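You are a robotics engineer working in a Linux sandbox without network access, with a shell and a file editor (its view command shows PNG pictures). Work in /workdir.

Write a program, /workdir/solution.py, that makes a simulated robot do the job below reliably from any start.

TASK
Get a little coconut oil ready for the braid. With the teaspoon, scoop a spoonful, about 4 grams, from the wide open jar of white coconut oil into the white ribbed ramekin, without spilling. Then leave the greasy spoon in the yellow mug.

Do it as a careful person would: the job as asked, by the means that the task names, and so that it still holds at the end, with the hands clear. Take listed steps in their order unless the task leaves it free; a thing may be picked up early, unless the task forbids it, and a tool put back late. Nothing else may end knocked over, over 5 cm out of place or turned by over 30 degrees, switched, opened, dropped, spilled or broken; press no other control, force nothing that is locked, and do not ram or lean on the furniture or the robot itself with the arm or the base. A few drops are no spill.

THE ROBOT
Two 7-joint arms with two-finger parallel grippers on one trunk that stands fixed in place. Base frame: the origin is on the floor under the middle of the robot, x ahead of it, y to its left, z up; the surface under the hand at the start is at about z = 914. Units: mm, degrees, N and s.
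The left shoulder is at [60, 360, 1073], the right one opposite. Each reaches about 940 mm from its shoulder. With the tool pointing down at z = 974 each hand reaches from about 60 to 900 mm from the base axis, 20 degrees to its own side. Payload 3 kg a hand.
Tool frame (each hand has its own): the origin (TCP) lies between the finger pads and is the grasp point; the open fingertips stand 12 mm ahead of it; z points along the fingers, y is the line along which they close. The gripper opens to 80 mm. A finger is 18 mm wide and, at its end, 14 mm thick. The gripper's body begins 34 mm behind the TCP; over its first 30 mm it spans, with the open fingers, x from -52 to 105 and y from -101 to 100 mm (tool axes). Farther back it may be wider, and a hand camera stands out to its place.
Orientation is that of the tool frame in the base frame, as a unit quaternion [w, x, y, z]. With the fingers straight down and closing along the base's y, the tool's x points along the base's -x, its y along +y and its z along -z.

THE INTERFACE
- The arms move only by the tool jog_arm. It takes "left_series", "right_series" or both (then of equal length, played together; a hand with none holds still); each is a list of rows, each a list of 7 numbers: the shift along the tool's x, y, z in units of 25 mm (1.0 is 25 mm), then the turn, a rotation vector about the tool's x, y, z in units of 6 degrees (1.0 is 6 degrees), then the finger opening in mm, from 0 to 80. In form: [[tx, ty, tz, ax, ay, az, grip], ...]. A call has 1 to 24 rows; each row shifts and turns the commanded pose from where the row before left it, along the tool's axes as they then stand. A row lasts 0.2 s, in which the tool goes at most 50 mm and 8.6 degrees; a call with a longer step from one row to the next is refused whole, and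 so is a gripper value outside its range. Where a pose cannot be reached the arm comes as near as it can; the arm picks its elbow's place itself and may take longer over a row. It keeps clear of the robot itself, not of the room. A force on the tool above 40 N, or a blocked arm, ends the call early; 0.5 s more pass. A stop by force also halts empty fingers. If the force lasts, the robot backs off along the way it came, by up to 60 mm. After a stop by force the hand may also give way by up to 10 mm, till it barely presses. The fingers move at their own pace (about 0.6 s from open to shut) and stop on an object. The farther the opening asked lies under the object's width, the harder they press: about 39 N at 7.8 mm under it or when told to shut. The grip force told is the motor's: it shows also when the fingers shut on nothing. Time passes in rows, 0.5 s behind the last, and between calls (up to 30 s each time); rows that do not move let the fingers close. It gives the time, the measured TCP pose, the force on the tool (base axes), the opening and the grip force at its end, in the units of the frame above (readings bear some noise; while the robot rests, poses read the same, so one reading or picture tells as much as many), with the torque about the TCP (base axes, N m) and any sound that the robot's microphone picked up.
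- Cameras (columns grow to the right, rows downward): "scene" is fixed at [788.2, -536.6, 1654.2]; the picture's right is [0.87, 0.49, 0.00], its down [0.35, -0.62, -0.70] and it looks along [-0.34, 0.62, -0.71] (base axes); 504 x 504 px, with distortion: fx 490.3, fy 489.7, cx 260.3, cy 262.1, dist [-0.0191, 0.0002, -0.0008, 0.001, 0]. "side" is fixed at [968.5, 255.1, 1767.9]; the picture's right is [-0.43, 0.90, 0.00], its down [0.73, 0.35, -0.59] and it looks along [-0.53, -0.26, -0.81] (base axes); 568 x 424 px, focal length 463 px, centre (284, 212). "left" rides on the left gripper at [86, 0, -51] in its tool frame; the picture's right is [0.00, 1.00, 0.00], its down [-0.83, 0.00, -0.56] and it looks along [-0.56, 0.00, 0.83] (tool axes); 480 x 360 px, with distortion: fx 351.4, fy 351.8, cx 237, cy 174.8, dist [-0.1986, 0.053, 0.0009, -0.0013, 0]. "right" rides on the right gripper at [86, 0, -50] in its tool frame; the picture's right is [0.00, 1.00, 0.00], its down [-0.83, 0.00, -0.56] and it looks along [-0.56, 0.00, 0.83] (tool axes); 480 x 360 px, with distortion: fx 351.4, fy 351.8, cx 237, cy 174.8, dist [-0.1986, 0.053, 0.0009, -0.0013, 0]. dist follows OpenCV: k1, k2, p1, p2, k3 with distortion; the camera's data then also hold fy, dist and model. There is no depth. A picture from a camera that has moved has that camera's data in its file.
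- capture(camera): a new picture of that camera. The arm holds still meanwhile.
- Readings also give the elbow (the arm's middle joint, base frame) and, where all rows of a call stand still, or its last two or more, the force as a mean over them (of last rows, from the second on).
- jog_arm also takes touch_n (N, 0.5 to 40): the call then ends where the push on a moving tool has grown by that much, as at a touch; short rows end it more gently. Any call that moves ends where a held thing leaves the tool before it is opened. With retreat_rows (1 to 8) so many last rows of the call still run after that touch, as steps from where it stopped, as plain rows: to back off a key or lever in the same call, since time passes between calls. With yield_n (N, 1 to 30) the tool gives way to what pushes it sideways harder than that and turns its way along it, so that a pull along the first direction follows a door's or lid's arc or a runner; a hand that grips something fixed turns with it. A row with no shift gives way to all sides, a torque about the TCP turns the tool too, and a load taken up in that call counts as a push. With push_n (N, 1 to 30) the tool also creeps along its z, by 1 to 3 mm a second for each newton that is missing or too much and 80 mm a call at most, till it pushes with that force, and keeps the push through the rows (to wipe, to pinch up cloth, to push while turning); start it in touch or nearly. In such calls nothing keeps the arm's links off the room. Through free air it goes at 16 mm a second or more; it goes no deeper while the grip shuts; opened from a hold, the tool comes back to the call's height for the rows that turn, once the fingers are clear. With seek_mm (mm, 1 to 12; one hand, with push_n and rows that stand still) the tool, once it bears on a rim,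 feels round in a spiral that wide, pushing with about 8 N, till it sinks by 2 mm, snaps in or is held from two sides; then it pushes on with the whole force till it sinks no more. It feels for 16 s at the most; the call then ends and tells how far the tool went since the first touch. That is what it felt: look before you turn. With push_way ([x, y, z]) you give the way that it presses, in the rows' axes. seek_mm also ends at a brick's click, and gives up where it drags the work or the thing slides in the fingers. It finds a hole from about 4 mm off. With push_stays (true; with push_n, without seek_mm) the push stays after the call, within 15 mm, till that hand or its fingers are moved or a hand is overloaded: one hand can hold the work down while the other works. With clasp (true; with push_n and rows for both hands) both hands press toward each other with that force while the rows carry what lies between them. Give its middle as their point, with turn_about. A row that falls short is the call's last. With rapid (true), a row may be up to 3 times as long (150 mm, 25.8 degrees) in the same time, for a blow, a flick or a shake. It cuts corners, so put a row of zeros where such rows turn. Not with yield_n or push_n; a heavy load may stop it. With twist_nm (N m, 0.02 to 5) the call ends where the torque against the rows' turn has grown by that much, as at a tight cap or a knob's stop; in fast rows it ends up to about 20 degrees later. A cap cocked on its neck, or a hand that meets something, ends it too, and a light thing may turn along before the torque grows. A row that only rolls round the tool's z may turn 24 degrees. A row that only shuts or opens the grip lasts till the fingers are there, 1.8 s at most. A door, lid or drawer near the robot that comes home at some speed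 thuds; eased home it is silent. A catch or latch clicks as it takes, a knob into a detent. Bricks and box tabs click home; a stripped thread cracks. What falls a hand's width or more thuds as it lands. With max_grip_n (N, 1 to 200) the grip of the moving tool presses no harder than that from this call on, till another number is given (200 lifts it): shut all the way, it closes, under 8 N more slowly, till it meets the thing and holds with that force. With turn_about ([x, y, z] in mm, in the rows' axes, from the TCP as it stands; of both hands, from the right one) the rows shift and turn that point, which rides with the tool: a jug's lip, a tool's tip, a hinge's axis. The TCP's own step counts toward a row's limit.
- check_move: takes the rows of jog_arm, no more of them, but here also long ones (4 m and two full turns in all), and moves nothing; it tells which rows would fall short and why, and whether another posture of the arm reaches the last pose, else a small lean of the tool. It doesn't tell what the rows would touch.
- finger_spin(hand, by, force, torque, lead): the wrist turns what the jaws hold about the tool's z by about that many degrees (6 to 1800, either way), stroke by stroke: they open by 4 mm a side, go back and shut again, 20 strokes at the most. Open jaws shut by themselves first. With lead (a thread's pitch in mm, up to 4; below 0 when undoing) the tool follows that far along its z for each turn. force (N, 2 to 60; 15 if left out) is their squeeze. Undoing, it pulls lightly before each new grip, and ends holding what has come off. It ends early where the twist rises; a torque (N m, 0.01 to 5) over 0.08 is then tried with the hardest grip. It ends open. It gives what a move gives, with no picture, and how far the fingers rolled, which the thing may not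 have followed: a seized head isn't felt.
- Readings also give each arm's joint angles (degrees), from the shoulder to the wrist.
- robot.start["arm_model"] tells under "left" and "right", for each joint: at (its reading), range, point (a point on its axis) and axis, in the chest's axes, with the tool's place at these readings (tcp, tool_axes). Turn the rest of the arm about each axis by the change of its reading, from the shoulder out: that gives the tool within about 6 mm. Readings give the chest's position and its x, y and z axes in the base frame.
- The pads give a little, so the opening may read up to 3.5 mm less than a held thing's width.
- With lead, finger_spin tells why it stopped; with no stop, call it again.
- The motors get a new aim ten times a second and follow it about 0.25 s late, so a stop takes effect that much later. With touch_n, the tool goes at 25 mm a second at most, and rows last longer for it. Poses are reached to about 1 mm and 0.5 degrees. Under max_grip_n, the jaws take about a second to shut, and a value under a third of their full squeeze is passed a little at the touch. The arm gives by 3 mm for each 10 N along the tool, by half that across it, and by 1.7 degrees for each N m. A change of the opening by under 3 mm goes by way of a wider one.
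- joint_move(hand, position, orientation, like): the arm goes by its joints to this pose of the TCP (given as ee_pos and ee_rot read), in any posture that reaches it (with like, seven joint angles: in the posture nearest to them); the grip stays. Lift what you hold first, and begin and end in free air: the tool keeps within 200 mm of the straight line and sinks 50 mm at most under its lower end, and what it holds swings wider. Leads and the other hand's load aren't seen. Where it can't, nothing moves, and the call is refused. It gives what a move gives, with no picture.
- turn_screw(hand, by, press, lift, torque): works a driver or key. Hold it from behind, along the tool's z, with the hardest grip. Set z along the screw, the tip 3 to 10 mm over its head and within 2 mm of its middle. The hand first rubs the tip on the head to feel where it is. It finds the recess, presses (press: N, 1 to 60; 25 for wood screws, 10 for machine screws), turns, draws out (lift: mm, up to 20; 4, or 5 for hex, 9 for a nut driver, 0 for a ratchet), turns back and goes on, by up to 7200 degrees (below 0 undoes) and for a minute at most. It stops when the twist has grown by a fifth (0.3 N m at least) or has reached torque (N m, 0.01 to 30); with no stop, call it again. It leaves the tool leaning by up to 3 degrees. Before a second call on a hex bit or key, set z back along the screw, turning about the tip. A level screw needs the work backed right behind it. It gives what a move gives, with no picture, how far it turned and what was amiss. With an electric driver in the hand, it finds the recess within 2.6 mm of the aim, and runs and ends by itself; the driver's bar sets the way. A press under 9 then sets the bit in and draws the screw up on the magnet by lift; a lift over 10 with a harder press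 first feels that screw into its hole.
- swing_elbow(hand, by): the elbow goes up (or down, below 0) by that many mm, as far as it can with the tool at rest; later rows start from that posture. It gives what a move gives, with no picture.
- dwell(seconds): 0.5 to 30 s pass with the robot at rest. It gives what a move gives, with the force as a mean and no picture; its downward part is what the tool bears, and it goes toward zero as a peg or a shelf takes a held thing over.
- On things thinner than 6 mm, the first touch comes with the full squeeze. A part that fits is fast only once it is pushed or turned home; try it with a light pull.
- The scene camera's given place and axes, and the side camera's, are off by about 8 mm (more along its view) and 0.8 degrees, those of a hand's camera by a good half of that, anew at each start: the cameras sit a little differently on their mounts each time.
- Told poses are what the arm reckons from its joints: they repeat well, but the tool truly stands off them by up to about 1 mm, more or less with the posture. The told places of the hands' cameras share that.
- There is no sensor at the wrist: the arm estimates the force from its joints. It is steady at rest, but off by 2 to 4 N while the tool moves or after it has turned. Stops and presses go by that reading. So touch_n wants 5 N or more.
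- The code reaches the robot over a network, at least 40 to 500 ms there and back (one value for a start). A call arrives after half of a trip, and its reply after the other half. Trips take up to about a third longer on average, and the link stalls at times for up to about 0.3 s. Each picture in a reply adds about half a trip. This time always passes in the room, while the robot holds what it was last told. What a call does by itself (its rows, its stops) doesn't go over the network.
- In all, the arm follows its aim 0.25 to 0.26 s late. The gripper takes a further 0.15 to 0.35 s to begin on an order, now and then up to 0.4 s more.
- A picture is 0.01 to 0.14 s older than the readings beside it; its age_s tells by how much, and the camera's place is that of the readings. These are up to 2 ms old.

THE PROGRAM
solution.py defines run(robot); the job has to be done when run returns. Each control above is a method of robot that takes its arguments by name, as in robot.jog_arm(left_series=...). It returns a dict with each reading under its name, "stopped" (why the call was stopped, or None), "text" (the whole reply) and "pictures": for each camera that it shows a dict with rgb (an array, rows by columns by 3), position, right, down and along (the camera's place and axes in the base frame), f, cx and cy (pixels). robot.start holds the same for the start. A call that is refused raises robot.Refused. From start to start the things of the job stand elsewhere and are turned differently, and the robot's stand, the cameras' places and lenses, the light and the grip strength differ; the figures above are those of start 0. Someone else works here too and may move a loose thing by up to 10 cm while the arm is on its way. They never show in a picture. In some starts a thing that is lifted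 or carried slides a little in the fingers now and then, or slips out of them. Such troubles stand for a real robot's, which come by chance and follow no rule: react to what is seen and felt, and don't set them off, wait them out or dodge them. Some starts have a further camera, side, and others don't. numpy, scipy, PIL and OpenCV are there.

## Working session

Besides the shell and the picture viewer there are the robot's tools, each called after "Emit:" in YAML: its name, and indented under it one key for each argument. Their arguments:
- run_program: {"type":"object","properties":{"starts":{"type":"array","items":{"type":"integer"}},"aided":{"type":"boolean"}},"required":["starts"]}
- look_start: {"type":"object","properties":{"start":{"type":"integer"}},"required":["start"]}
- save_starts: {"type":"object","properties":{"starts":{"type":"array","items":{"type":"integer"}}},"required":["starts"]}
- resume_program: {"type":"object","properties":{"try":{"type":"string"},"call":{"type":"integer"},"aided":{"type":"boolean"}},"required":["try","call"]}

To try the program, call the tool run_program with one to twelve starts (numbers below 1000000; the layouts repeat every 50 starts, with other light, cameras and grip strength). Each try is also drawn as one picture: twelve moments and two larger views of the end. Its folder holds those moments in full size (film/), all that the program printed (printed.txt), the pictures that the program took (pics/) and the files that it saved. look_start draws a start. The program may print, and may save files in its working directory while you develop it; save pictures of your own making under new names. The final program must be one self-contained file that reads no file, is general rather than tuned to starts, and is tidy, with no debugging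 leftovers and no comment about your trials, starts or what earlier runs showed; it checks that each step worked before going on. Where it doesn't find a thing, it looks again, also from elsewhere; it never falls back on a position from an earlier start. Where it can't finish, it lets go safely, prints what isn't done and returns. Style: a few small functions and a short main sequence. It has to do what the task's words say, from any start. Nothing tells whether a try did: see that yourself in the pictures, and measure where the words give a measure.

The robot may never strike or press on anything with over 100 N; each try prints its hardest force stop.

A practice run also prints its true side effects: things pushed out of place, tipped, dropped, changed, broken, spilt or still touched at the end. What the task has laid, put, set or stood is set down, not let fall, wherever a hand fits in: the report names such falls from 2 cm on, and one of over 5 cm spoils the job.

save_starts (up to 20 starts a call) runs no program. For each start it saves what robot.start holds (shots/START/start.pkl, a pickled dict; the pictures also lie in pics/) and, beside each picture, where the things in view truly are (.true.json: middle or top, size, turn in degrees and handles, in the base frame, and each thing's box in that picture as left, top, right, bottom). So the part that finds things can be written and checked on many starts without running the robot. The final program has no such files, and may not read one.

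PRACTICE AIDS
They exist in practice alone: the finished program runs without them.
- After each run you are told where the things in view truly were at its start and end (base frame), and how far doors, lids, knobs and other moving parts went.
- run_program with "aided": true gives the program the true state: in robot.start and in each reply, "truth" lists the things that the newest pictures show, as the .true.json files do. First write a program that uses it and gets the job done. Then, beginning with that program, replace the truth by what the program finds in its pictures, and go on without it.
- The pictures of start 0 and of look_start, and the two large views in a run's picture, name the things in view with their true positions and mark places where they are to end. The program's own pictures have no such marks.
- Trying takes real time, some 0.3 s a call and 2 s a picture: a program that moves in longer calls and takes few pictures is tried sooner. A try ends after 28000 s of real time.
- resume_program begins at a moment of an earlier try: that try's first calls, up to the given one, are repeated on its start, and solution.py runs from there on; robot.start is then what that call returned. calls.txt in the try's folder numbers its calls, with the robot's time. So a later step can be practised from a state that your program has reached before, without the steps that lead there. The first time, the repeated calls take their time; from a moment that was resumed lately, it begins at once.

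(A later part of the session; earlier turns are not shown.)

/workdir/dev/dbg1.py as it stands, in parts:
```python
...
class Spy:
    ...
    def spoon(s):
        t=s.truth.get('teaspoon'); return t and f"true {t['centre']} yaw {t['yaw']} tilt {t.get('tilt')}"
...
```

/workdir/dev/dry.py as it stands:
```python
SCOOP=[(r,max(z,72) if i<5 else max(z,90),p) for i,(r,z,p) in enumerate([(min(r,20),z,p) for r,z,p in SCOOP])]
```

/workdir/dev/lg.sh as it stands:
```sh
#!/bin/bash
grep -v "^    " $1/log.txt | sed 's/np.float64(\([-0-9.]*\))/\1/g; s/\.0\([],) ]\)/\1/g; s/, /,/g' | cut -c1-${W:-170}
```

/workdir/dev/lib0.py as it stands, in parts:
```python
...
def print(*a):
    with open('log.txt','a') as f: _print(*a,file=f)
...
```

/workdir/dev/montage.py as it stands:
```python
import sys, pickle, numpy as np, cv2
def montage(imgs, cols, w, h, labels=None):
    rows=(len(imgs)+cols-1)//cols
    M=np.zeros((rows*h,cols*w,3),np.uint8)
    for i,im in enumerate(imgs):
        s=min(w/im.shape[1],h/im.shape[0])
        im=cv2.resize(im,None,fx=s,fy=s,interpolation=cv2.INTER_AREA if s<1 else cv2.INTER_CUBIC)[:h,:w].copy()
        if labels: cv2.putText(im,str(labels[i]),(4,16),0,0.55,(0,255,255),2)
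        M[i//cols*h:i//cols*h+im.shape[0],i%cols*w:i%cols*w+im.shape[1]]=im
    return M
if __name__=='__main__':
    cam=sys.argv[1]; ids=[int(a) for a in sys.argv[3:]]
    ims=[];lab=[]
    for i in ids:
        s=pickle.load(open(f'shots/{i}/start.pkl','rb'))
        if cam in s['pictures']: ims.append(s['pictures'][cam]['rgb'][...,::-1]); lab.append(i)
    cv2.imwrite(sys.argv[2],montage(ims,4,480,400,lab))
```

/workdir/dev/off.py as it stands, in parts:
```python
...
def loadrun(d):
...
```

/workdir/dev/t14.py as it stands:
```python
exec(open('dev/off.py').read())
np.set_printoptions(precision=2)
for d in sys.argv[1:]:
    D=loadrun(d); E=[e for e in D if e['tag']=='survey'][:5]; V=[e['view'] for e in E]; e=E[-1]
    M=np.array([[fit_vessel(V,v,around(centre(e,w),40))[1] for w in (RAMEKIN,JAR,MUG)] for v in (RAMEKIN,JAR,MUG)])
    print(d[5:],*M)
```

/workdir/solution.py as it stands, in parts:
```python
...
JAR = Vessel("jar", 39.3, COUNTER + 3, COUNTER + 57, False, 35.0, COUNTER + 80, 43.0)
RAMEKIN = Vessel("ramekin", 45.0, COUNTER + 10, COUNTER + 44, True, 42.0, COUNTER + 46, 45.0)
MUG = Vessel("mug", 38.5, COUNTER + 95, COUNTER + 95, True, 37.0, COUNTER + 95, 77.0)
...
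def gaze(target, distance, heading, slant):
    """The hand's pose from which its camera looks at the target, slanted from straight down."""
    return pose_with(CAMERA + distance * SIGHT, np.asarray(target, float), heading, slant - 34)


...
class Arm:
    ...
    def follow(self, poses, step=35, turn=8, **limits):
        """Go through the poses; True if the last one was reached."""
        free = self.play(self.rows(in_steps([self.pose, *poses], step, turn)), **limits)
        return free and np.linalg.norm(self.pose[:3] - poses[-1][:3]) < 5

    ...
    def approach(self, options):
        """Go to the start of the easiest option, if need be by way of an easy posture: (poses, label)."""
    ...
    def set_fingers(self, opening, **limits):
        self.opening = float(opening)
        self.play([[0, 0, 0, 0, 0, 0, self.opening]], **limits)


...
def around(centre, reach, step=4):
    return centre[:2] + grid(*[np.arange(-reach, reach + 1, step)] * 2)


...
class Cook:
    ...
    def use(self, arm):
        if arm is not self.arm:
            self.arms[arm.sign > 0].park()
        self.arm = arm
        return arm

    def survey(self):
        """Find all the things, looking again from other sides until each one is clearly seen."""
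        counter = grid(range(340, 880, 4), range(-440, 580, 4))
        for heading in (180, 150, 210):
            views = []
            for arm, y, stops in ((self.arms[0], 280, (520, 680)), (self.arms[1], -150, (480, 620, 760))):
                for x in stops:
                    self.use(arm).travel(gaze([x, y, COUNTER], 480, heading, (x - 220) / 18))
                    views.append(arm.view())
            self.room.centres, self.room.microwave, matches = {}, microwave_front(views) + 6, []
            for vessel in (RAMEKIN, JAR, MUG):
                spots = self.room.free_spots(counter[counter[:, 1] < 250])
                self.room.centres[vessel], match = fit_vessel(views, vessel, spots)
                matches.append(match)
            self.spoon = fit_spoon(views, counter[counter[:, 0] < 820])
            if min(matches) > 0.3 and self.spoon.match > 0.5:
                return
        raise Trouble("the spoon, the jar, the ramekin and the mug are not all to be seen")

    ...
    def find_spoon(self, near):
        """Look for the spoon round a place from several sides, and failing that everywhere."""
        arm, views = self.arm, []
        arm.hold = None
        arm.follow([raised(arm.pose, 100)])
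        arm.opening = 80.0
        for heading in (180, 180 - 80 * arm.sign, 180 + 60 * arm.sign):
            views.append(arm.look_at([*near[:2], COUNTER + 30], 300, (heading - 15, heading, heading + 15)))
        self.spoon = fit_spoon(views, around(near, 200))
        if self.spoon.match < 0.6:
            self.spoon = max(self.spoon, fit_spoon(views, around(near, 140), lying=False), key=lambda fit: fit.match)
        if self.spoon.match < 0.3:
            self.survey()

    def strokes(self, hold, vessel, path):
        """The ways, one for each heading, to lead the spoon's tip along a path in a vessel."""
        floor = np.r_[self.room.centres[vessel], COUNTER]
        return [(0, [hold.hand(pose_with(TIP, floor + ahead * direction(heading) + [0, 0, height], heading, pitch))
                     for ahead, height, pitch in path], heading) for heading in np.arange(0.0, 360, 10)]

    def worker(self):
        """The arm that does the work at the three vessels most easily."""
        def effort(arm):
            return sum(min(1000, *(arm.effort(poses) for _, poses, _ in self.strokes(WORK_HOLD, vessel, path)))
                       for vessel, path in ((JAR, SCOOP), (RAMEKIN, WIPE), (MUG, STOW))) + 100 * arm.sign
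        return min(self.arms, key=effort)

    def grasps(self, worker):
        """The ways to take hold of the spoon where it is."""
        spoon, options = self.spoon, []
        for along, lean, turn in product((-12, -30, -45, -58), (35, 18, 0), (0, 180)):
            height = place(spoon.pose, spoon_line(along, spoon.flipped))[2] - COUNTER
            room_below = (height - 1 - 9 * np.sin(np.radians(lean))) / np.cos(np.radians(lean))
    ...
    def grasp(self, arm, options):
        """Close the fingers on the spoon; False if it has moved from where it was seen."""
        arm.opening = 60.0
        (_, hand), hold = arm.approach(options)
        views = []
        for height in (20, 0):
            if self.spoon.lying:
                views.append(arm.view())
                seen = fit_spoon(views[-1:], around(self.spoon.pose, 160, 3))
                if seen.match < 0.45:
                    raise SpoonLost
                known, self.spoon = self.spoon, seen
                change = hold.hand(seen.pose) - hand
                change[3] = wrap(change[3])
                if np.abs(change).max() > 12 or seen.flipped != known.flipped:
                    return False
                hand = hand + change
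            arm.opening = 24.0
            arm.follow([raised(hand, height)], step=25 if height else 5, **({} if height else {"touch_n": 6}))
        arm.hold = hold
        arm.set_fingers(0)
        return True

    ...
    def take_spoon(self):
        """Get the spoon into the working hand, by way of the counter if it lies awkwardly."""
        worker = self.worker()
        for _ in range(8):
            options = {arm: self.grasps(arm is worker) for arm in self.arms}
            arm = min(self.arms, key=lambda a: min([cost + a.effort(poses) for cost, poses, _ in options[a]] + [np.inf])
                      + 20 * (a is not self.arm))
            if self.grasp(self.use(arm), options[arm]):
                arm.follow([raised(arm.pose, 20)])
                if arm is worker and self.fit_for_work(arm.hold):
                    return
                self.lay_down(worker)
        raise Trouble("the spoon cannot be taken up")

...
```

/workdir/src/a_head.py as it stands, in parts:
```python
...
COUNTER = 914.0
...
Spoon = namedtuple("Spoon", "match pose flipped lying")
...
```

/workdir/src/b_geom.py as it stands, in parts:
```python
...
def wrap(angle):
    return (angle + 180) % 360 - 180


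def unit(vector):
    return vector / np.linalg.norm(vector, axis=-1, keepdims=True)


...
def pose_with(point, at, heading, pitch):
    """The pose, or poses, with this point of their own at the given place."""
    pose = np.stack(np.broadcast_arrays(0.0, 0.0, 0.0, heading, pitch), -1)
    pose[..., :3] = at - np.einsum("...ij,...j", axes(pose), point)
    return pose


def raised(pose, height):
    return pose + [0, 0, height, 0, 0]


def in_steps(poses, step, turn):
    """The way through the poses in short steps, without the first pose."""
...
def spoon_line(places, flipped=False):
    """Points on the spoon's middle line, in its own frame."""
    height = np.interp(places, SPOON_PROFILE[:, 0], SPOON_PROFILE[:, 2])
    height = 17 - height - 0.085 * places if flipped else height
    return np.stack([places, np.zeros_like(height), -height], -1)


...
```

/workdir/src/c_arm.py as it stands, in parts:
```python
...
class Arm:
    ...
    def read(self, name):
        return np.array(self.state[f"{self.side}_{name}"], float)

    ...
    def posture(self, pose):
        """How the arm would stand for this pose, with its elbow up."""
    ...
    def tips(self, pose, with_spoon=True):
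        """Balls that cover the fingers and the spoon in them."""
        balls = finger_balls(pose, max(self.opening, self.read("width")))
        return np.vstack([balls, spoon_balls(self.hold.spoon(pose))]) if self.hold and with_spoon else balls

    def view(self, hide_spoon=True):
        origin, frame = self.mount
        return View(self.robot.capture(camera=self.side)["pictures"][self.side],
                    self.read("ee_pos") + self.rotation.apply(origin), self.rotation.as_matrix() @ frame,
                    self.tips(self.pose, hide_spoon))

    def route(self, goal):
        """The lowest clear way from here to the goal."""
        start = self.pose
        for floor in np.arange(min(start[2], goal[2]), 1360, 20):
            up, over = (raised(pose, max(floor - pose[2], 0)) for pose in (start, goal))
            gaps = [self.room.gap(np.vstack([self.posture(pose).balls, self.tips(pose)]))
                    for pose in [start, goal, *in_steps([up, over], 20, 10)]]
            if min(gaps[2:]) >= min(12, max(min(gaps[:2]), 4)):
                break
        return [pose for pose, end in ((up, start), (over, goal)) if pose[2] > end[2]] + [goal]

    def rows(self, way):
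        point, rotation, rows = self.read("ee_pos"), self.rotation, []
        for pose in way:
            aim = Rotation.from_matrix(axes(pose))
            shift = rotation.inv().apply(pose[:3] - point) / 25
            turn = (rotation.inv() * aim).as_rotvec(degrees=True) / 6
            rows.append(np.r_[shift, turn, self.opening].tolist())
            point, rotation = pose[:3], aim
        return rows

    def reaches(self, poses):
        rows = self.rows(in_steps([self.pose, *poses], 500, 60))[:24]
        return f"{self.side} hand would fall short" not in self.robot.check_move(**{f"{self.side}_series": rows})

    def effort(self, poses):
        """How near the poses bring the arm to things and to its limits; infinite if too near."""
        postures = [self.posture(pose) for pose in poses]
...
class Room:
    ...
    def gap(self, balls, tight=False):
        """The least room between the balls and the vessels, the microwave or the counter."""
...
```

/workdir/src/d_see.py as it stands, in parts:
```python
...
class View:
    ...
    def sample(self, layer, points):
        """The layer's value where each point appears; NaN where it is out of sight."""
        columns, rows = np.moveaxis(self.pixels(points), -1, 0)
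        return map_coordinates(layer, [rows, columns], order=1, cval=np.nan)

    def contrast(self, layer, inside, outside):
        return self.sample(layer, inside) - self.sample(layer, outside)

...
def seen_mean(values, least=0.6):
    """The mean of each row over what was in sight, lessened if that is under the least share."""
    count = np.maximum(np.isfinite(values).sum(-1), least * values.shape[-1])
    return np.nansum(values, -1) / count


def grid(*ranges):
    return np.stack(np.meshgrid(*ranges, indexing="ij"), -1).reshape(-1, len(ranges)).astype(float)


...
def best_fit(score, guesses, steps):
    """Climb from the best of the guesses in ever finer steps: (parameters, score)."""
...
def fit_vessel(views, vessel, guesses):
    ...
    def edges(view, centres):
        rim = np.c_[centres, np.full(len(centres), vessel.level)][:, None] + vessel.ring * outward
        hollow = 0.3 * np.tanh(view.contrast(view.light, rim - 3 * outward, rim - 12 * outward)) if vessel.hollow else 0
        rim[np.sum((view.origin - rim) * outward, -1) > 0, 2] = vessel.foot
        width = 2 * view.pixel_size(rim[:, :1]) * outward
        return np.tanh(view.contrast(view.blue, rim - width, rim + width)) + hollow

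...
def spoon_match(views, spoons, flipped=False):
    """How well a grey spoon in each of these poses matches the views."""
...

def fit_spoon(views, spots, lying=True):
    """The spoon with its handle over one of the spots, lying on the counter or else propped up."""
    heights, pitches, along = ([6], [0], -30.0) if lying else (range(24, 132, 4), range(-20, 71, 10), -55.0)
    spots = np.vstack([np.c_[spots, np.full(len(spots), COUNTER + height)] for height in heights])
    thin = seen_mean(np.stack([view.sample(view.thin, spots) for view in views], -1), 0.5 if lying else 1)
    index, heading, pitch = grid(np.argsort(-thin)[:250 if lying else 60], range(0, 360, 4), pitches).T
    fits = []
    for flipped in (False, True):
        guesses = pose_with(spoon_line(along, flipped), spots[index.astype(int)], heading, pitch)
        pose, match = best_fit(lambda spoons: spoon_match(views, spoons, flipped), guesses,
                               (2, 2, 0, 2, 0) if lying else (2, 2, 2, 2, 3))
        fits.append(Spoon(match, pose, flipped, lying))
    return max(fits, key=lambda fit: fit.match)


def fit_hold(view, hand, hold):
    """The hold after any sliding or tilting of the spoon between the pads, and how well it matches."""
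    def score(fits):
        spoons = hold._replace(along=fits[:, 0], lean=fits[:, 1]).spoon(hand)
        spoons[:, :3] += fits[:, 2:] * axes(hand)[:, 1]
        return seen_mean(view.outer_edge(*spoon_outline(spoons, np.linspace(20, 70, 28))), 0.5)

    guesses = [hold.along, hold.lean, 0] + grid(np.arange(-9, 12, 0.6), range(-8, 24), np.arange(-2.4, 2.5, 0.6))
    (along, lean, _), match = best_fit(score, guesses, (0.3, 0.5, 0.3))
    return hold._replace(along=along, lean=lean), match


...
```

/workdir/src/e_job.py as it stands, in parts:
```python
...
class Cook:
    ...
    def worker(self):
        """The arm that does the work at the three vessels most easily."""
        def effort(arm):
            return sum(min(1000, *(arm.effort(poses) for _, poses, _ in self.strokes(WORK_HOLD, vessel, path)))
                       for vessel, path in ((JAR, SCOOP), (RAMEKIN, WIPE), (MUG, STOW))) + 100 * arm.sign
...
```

View /workdir/tmp/m.png

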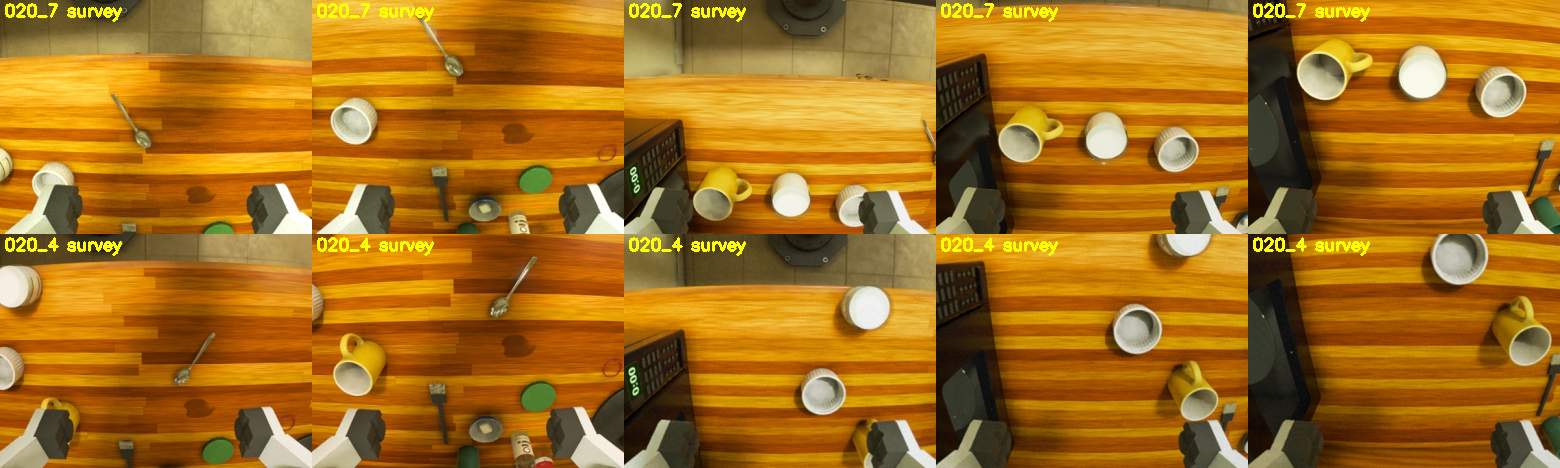

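```bash
cd /workdir && cat > dev/ed.py <<'E'
def sub(f,a,b):
    f='src/'+[x for x in __import__('os').listdir('src') if x.startswith(f)][0]
    s=open(f).read(); assert s.count(a)==1,(f,a,s.count(a)); open(f,'w').write(s.replace(a,b))
def cut(f,a,z,b):
    f='src/'+[x for x in __import__('os').listdir('src') if x.startswith(f)][0]
    s=open(f).read(); assert s.count(a)==1,(f,a,s.count(a)); i=s.index(a); j=s.index(z,i+1) if z else len(s); open(f,'w').write(s[:i]+b+s[j:])
E
python - <<'E'
exec(open('dev/ed.py').read())
sub('d','''        hollow = 0.3 * np.tanh(view.contrast(view.light, rim - 3 * outward, rim - 12 * outward)) if vessel.hollow else 0
''','''        if vessel.hollow:
            within = 0.3 * np.tanh(view.contrast(view.light, rim - 3 * outward, rim - 12 * outward))
        else:
            within = 0.1 - np.tanh(3 * np.abs(view.contrast(view.light, rim - 10 * outward, rim - 22 * outward)))
''')
sub('d','rim + width)) + hollow','rim + width)) + within')
cut('d','def fit_spoon','def fit_hold','''def fit_spoon(views, spots, lying=True):
    """The spoon with its handle over one of the spots, lying on the counter or else propped up."""
    heights, pitches, along = ([8], [0], -20.0) if lying else (range(24, 132, 4), range(-20, 71, 10), -55.0)
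    spots = np.vstack([np.c_[spots, np.full(len(spots), COUNTER + height)] for height in heights])
    thin = seen_mean(np.stack([view.sample(view.thin, spots) for view in views], -1), 0.5 if lying else 1)
    index, heading, pitch = grid(np.argsort(-thin)[:250 if lying else 60], range(0, 360, 4), pitches).T
    fits = []
    for flipped in (False, True):
        guesses = pose_with(spoon_line(along, flipped), spots[index.astype(int)], heading, pitch)
        if lying:
            guesses[:, 2] = COUNTER
        pose, match = best_fit(lambda spoons: spoon_match(views, spoons, flipped), guesses,
                               (2, 2, 0, 2, 0) if lying else (2, 2, 2, 2, 3))
        fits.append(Spoon(match, pose, flipped, lying))
    return max(fits, key=lambda fit: fit.match)


''')
cut('c','    def route','    def rows','''    def drawn_in(self, pose, span):
        """The pose, moved toward the shoulder as far as it would stretch the arm beyond the span."""
        excess = max(self.posture(pose).span - span, 0)
        return pose + np.r_[1.1 * excess * unit(self.shoulder[:2] - pose[:2]), 0, 0, 0]

    def route(self, goal):
        """The lowest clear way from here to the goal."""
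        start = self.pose
        span = max(690, self.posture(start).span, self.posture(goal).span)
        for floor in np.arange(min(start[2], goal[2]), 1360, 20):
            up, over = (raised(pose, max(floor - pose[2], 0)) for pose in (start, goal))
            across = [self.drawn_in(pose, span) for pose in in_steps([up, over], 32, 7.9)]
            gaps = [self.room.gap(np.vstack([self.posture(pose).balls, self.tips(pose)]))
                    for pose in [start, goal, *across]]
            if min(gaps[2:]) >= min(12, max(min(gaps[:2]), 4)):
                break
        return [up] * int(up[2] > start[2]) + across[:-1] + [over] * int(over[2] > goal[2]) + [goal]

''')
cut('c','    def reaches','    def effort','''    def reaches(self, poses):
        route = self.route(poses[0])
        rows = self.rows([*route[:-1:len(route) // 12 + 1], *poses])
        return f"{self.side} hand would fall short" not in self.robot.check_move(**{f"{self.side}_series": rows})

''')
E
python dev/t14.py runs/019* runs/020*
cat > dev/t15.py <<'E'
exec(open('dev/off.py').read())
np.set_printoptions(precision=2)
for d in sys.argv[1:]:
    out=[]
    for e in loadrun(d):
        if e['tag']=='grasp' and len(out)<14:
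            t=e['truth']['teaspoon']; g=np.array([[*t['centre'][:2],914,t['yaw'],0]])+grid(range(-12,13,2),range(-12,13,2),[0],[-2,0,2],[0])
            m=[best_fit(lambda s:spoon_match([e['view']],s,f),g,(2,2,0,2,0))[1] for f in (False,True)]
            out.append(f"{e['pos'][2]-914:.0f}/{e['hand'][4]:.0f}/{abs(wrap(e['hand'][3]-t['yaw'])):.0f}:{m[0]:.2f}-{m[1]:.2f}")
    print(d[5:],*out)
E
python dev/t15.py runs/020*
```

```text
019_start12 [0.94 0.56 0.42] [0.21 0.7  0.14] [0.42 0.35 0.65]
019_start3 [0.97 0.62 0.27] [0.21 0.79 0.11] [0.42 0.49 0.53]
019_start5 [0.79 0.54 0.44] [0.44 0.77 0.1 ] [0.43 0.34 0.88]
019_start6 [0.85 0.67 0.28] [0.48 0.83 0.11] [0.49 0.4  0.79]
020_start0 [0.97 0.26 0.32] [0.33 0.67 0.1 ] [0.42 0.36 0.75]
020_start1 [0.85 0.32 0.42] [0.26 0.61 0.14] [0.34 0.32 0.86]
020_start10 [0.77 0.62 0.47] [0.48 0.82 0.06] [0.47 0.43 0.85]
020_start3 [0.96 0.62 0.22] [0.18 0.77 0.06] [0.43 0.48 0.51]
020_start4 [0.94 0.37 0.19] [ 0.26  0.66 -0.02] [0.4  0.28 0.75]
020_start7 [0.62 0.64 0.32] [0.28 0.82 0.18] [0.28 0.47 0.75]
020_start0 116/-35/1:0.88-0.72 36/-35/1:0.86-0.84 117/-35/0:0.86-0.71 36/-35/0:0.80-0.87 116/-35/1:0.88-0.71 116/-35/1:0.87-0.71 35/-35/0:0.84-0.88 116/-35/1:0.78-0.70 115/-35/0:0.74-0.69 36/-35/0:0.72-0.82 117/-35/1:0.74-0.69 115/-18/1:0.78-0.60 117/-35/1:0.73-0.81 35/-35/1:0.73-0.83
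020_start1 116/-35/180:0.94-0.93 36/-35/179:0.78-0.82 114/-35/0:0.87-0.78 37/-35/1:0.93-0.93
020_start10 116/-35/179:0.86-0.84 37/-35/180:0.78-0.82 115/-35/180:0.83-0.81 117/-35/179:0.85-0.83 116/-35/179:0.80-0.79 115/-35/180:0.85-0.83 37/-35/180:0.78-0.83 115/-35/179:0.80-0.79 118/-35/179:0.83-0.81 115/-35/179:0.80-0.77
020_start3 117/-35/179:0.90-0.90 35/-35/179:0.81-0.81 116/-35/180:0.89-0.87 116/-35/179:0.88-0.88 37/-35/179:0.82-0.82 115/-35/180:0.89-0.87 116/-18/179:0.87-0.78 35/-18/180:0.92-0.79 116/-35/179:0.90-0.90 36/-35/177:0.66-0.61 116/-35/180:0.93-0.92 36/-35/179:0.83-0.82 114/-18/179:0.90-0.84 116/-35/180:0.93-0.93
020_start4 117/-35/179:0.93-0.92 37/-35/179:0.77-0.82 114/-18/179:0.85-0.81 117/-35/178:0.90-0.89 116/-35/179:0.90-0.87 116/-35/179:0.91-0.90 36/-35/179:0.77-0.81 113/-35/0:0.94-0.76 36/-35/0:0.93-0.94
020_start7 114/1/179:0.92-0.84 34/0/179:0.88-0.65 114/-0/179:0.90-0.80 34/0/179:0.89-0.62 114/0/180:0.91-0.83 35/-0/180:0.92-0.63 114/0/180:0.90-0.81 35/0/180:0.90-0.62 115/0/180:0.89-0.82 34/-0/180:0.89-0.64 114/-0/179:0.93-0.84 34/0/179:0.90-0.55 113/-0/180:0.93-0.82 35/-0/180:0.91-0.63
```

```bash
cd /workdir && python - <<'E'
exec(open('dev/ed.py').read())
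sub('d','def fit_spoon(views, spots, lying=True):','def fit_spoon(views, spots, lying=True, flips=(False, True)):')
sub('d','for flipped in (False, True):','for flipped in flips:')
sub('e','for vessel in (RAMEKIN, JAR, MUG):','for vessel in (JAR, RAMEKIN, MUG):')
sub('e','counter[counter[:, 0] < 820])','counter[counter[:, 0] < 820], flips=[False])')
cut('e','''        views = []
        for height in (20, 0):''','''        arm.hold = hold''','''        for height in (20, 0):
            if self.spoon.lying:
                seen = fit_spoon([arm.view()], around(self.spoon.pose, 160, 3), flips=[hold.flipped])
                if seen.match < 0.45:
                    raise SpoonLost
                self.spoon, change = seen, hold.hand(seen.pose) - hand
                change[3] = wrap(change[3])
                if np.abs(change).max() > 12:
                    return False
                hand = hand + change
            arm.opening = 24.0
            arm.follow([raised(hand, height)], step=25 if height else 5, **({} if height else {"touch_n": 6}))
''')
sub('e','''        if self.spoon.match < 0.3:
            self.survey()
''','''        if self.spoon.match < 0.3:
            self.survey()
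        if self.spoon.lying:
            self.look_across_spoon()

    def look_across_spoon(self):
        """Seen from the side, the spoon's curve tells which way up it lies."""
        pose = self.spoon.pose
        options = [(abs(off) + 2 * (40 - slant), [gaze(pose[:3], 200, pose[3] + side + off, slant)], None)
                   for side, off, slant in product((-90, 90), (-40, -20, 0, 20, 40), (30, 40))]
        arm = self.easiest({arm: options for arm in self.arms})
        arm.approach(options)
        self.spoon = fit_spoon([arm.view()], around(pose, 100, 3))

    def easiest(self, options):
        """Turn to the arm that has the easiest option."""
        def effort(arm):
            least = min((cost + arm.effort(poses) for cost, poses, _ in options[arm]), default=np.inf)
            return least + 20 * (arm is not self.arm)
        return self.use(min(self.arms, key=effort))
''')
cut('e','''            arm = min(self.arms, key=lambda a''','''                arm.follow([raised(arm.pose, 20)])''','''            arm = self.easiest(options)
            if self.grasp(arm, options[arm]):
''')
E
cat src/*.py dev/dbg1.py dev/dry.py > solution.py && python -c "import solution"; dev/lg.sh runs/020_start0 | grep -A4 "STOP\|find_spoon" | head -30;  dev/lg.sh runs/020_start4 | grep -A3 "STOP\|find_spoon\|MOVED" | head -20; grep -c . runs/020_start7/calls.txt; grep STOP runs/020_start7/log.txt | cut -c1-100
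```

```text
STOP 23 stopped in row 6 (left hand): the held thing left the tool; the commanded pose is now the measured one
> find_spoon [555.2,74,949,150.6,-35] call 23
 spoon (0.66,[596.2,206.5,914.5,178.2,0],False,True) mid [596.2,206.5,921.5] true [598,208,921] yaw 178 tilt 0
> grasp left [24] call 33
 chose left (-12,7.25,35,0,False) effort 0.0
 spoon (0.83,[596.9,207.8,914.5,178.5,0],False,True) mid [596.9,207.8,921.5] true [598,208,921] yaw 178 tilt 0
--
STOP 68 stopped in row 1 (right hand): the held thing left the tool; the commanded pose is now the measured one
> find_spoon [558.9,69.4,949.3,148.8,-35] call 68
 spoon (0.73,[544.5,76.3,914.5,148.8,0],False,True) mid [544.5,76.3,921.5] true [543,79,921] yaw 148 tilt 0
> grasp right [24] call 78
 chose right (-12,7.25,35,0,False) effort 0.0
 spoon (0.75,[541.8,80,906,148.5,0],True,True) mid [541.8,80,913] true [543,79,921] yaw 148 tilt 0
255
STOP 51 stopped in row 5 (right hand): the force on the tool changed by as much as was asked; the co
STOP 77 stopped in row 3 (right hand): the held thing left the tool; the commanded pose is now the m
STOP 133 stopped in row 2 (right hand): the held thing left the tool; the commanded pose is now the 
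```

```bash
cd /workdir && grep -B4 -A3 "find_spoon" runs/020_start7/log.txt | cut -c1-130 | head -30; grep "^ *[0-9]* r [0-9.]* 1 .*92[0-9]\]" runs/020_start7/log.txt | awk '{print $1,$11}' | tr '\n' ';'
```

```text
 spoon (0.87, [599.9, 161.4, 914.5, 329.3, 0.0], False, True) mid [599.9, 161.4, 921.5] true [601.0, 160.0, 921.0] yaw -30.0 tilt 
    74 r 102.4 5 [589, 167, 927] [149, 0] w 24.1 F [-1, 0, 0] q [38, 45, 10, 73, -8, 62, 80]
    75 r 103.6 1 [589, 167, 927] [149, 0] w 6.0 F [-1, 0, 0] q [38, 45, 10, 73, -8, 62, 80]
    76 r 104.4 1 [590, 167, 946] [149, 0] w 0.0 F [0, 0, -1] q [38, 44, 10, 72, -7, 65, 79]
> find_spoon [589.6, 167.3, 946.3, 149.0, -0.1] call 76
    77 r 105.5 3 [591, 167, 987] [149, 0] w 0.0 F [1, 1, 2] q [38, 42, 10, 70, -7, 69, 79]
STOP 77 stopped in row 3 (right hand): the held thing left the tool; the commanded pose is now the measured one
    79 r 107.6 6 [501, 167, 1140] [-180, 1] w 79.6 F [0, -1, -1] q [38, 25, 16, 75, -8, 80, 54]
--
 spoon (0.87, [599.9, 160.0, 914.5, 329.3, 0.0], False, True) mid [599.9, 160.0, 921.5] true [601.0, 159.0, 921.0] yaw -29.0 tilt 
    130 r 172.7 5 [590, 167, 928] [149, 0] w 24.0 F [-1, -1, 1] q [40, 45, 8, 73, -7, 63, 79]
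    131 r 173.9 1 [590, 167, 928] [149, 0] w 6.0 F [-1, -1, 1] q [40, 45, 8, 73, -7, 63, 79]
    132 r 174.9 1 [589, 166, 948] [149, 0] w 0.0 F [1, 0, 1] q [40, 43, 8, 73, -6, 64, 78]
> find_spoon [589.2, 166.3, 947.8, 149.4, 0.4] call 132
    133 r 175.9 3 [590, 166, 959] [149, 0] w 0.0 F [-1, -1, 2] q [40, 43, 8, 72, -6, 65, 78]
STOP 133 stopped in row 2 (right hand): the held thing left the tool; the commanded pose is now the measured one
    135 r 177.9 6 [503, 167, 1137] [-180, 1] w 80.0 F [2, 0, 0] q [39, 25, 15, 75, -7, 80, 54]
19 5.8;24 23.8;33 6.0;38 24.0;47 6.0;52 24.0;61 6.0;66 24.1;75 6.0;94 5.8;99 23.8;117 6.0;122 24.0;131 6.0;150 6.0;155 24.0;164 6.0;169 24.0;178 6.1;183 24.1;192 5.8;197 23.8;206 6.0;211 24.0;220 6.1;225 24.1;234 5.8;239 23.8;248 5.8;253 23.8;
```

```bash
cd /workdir && python - <<'E'
exec(open('dev/ed.py').read())
sub('e','''        arm.hold = None
        arm.follow([raised(arm.pose, 100)])''','''        arm.hold = None
        arm.set_fingers(20)
        arm.follow([raised(arm.pose, 80)])''')
E
cat src/*.py dev/dbg1.py dev/dry.py > solution.py && python -c "import solution"
```

```text
(no output)
```

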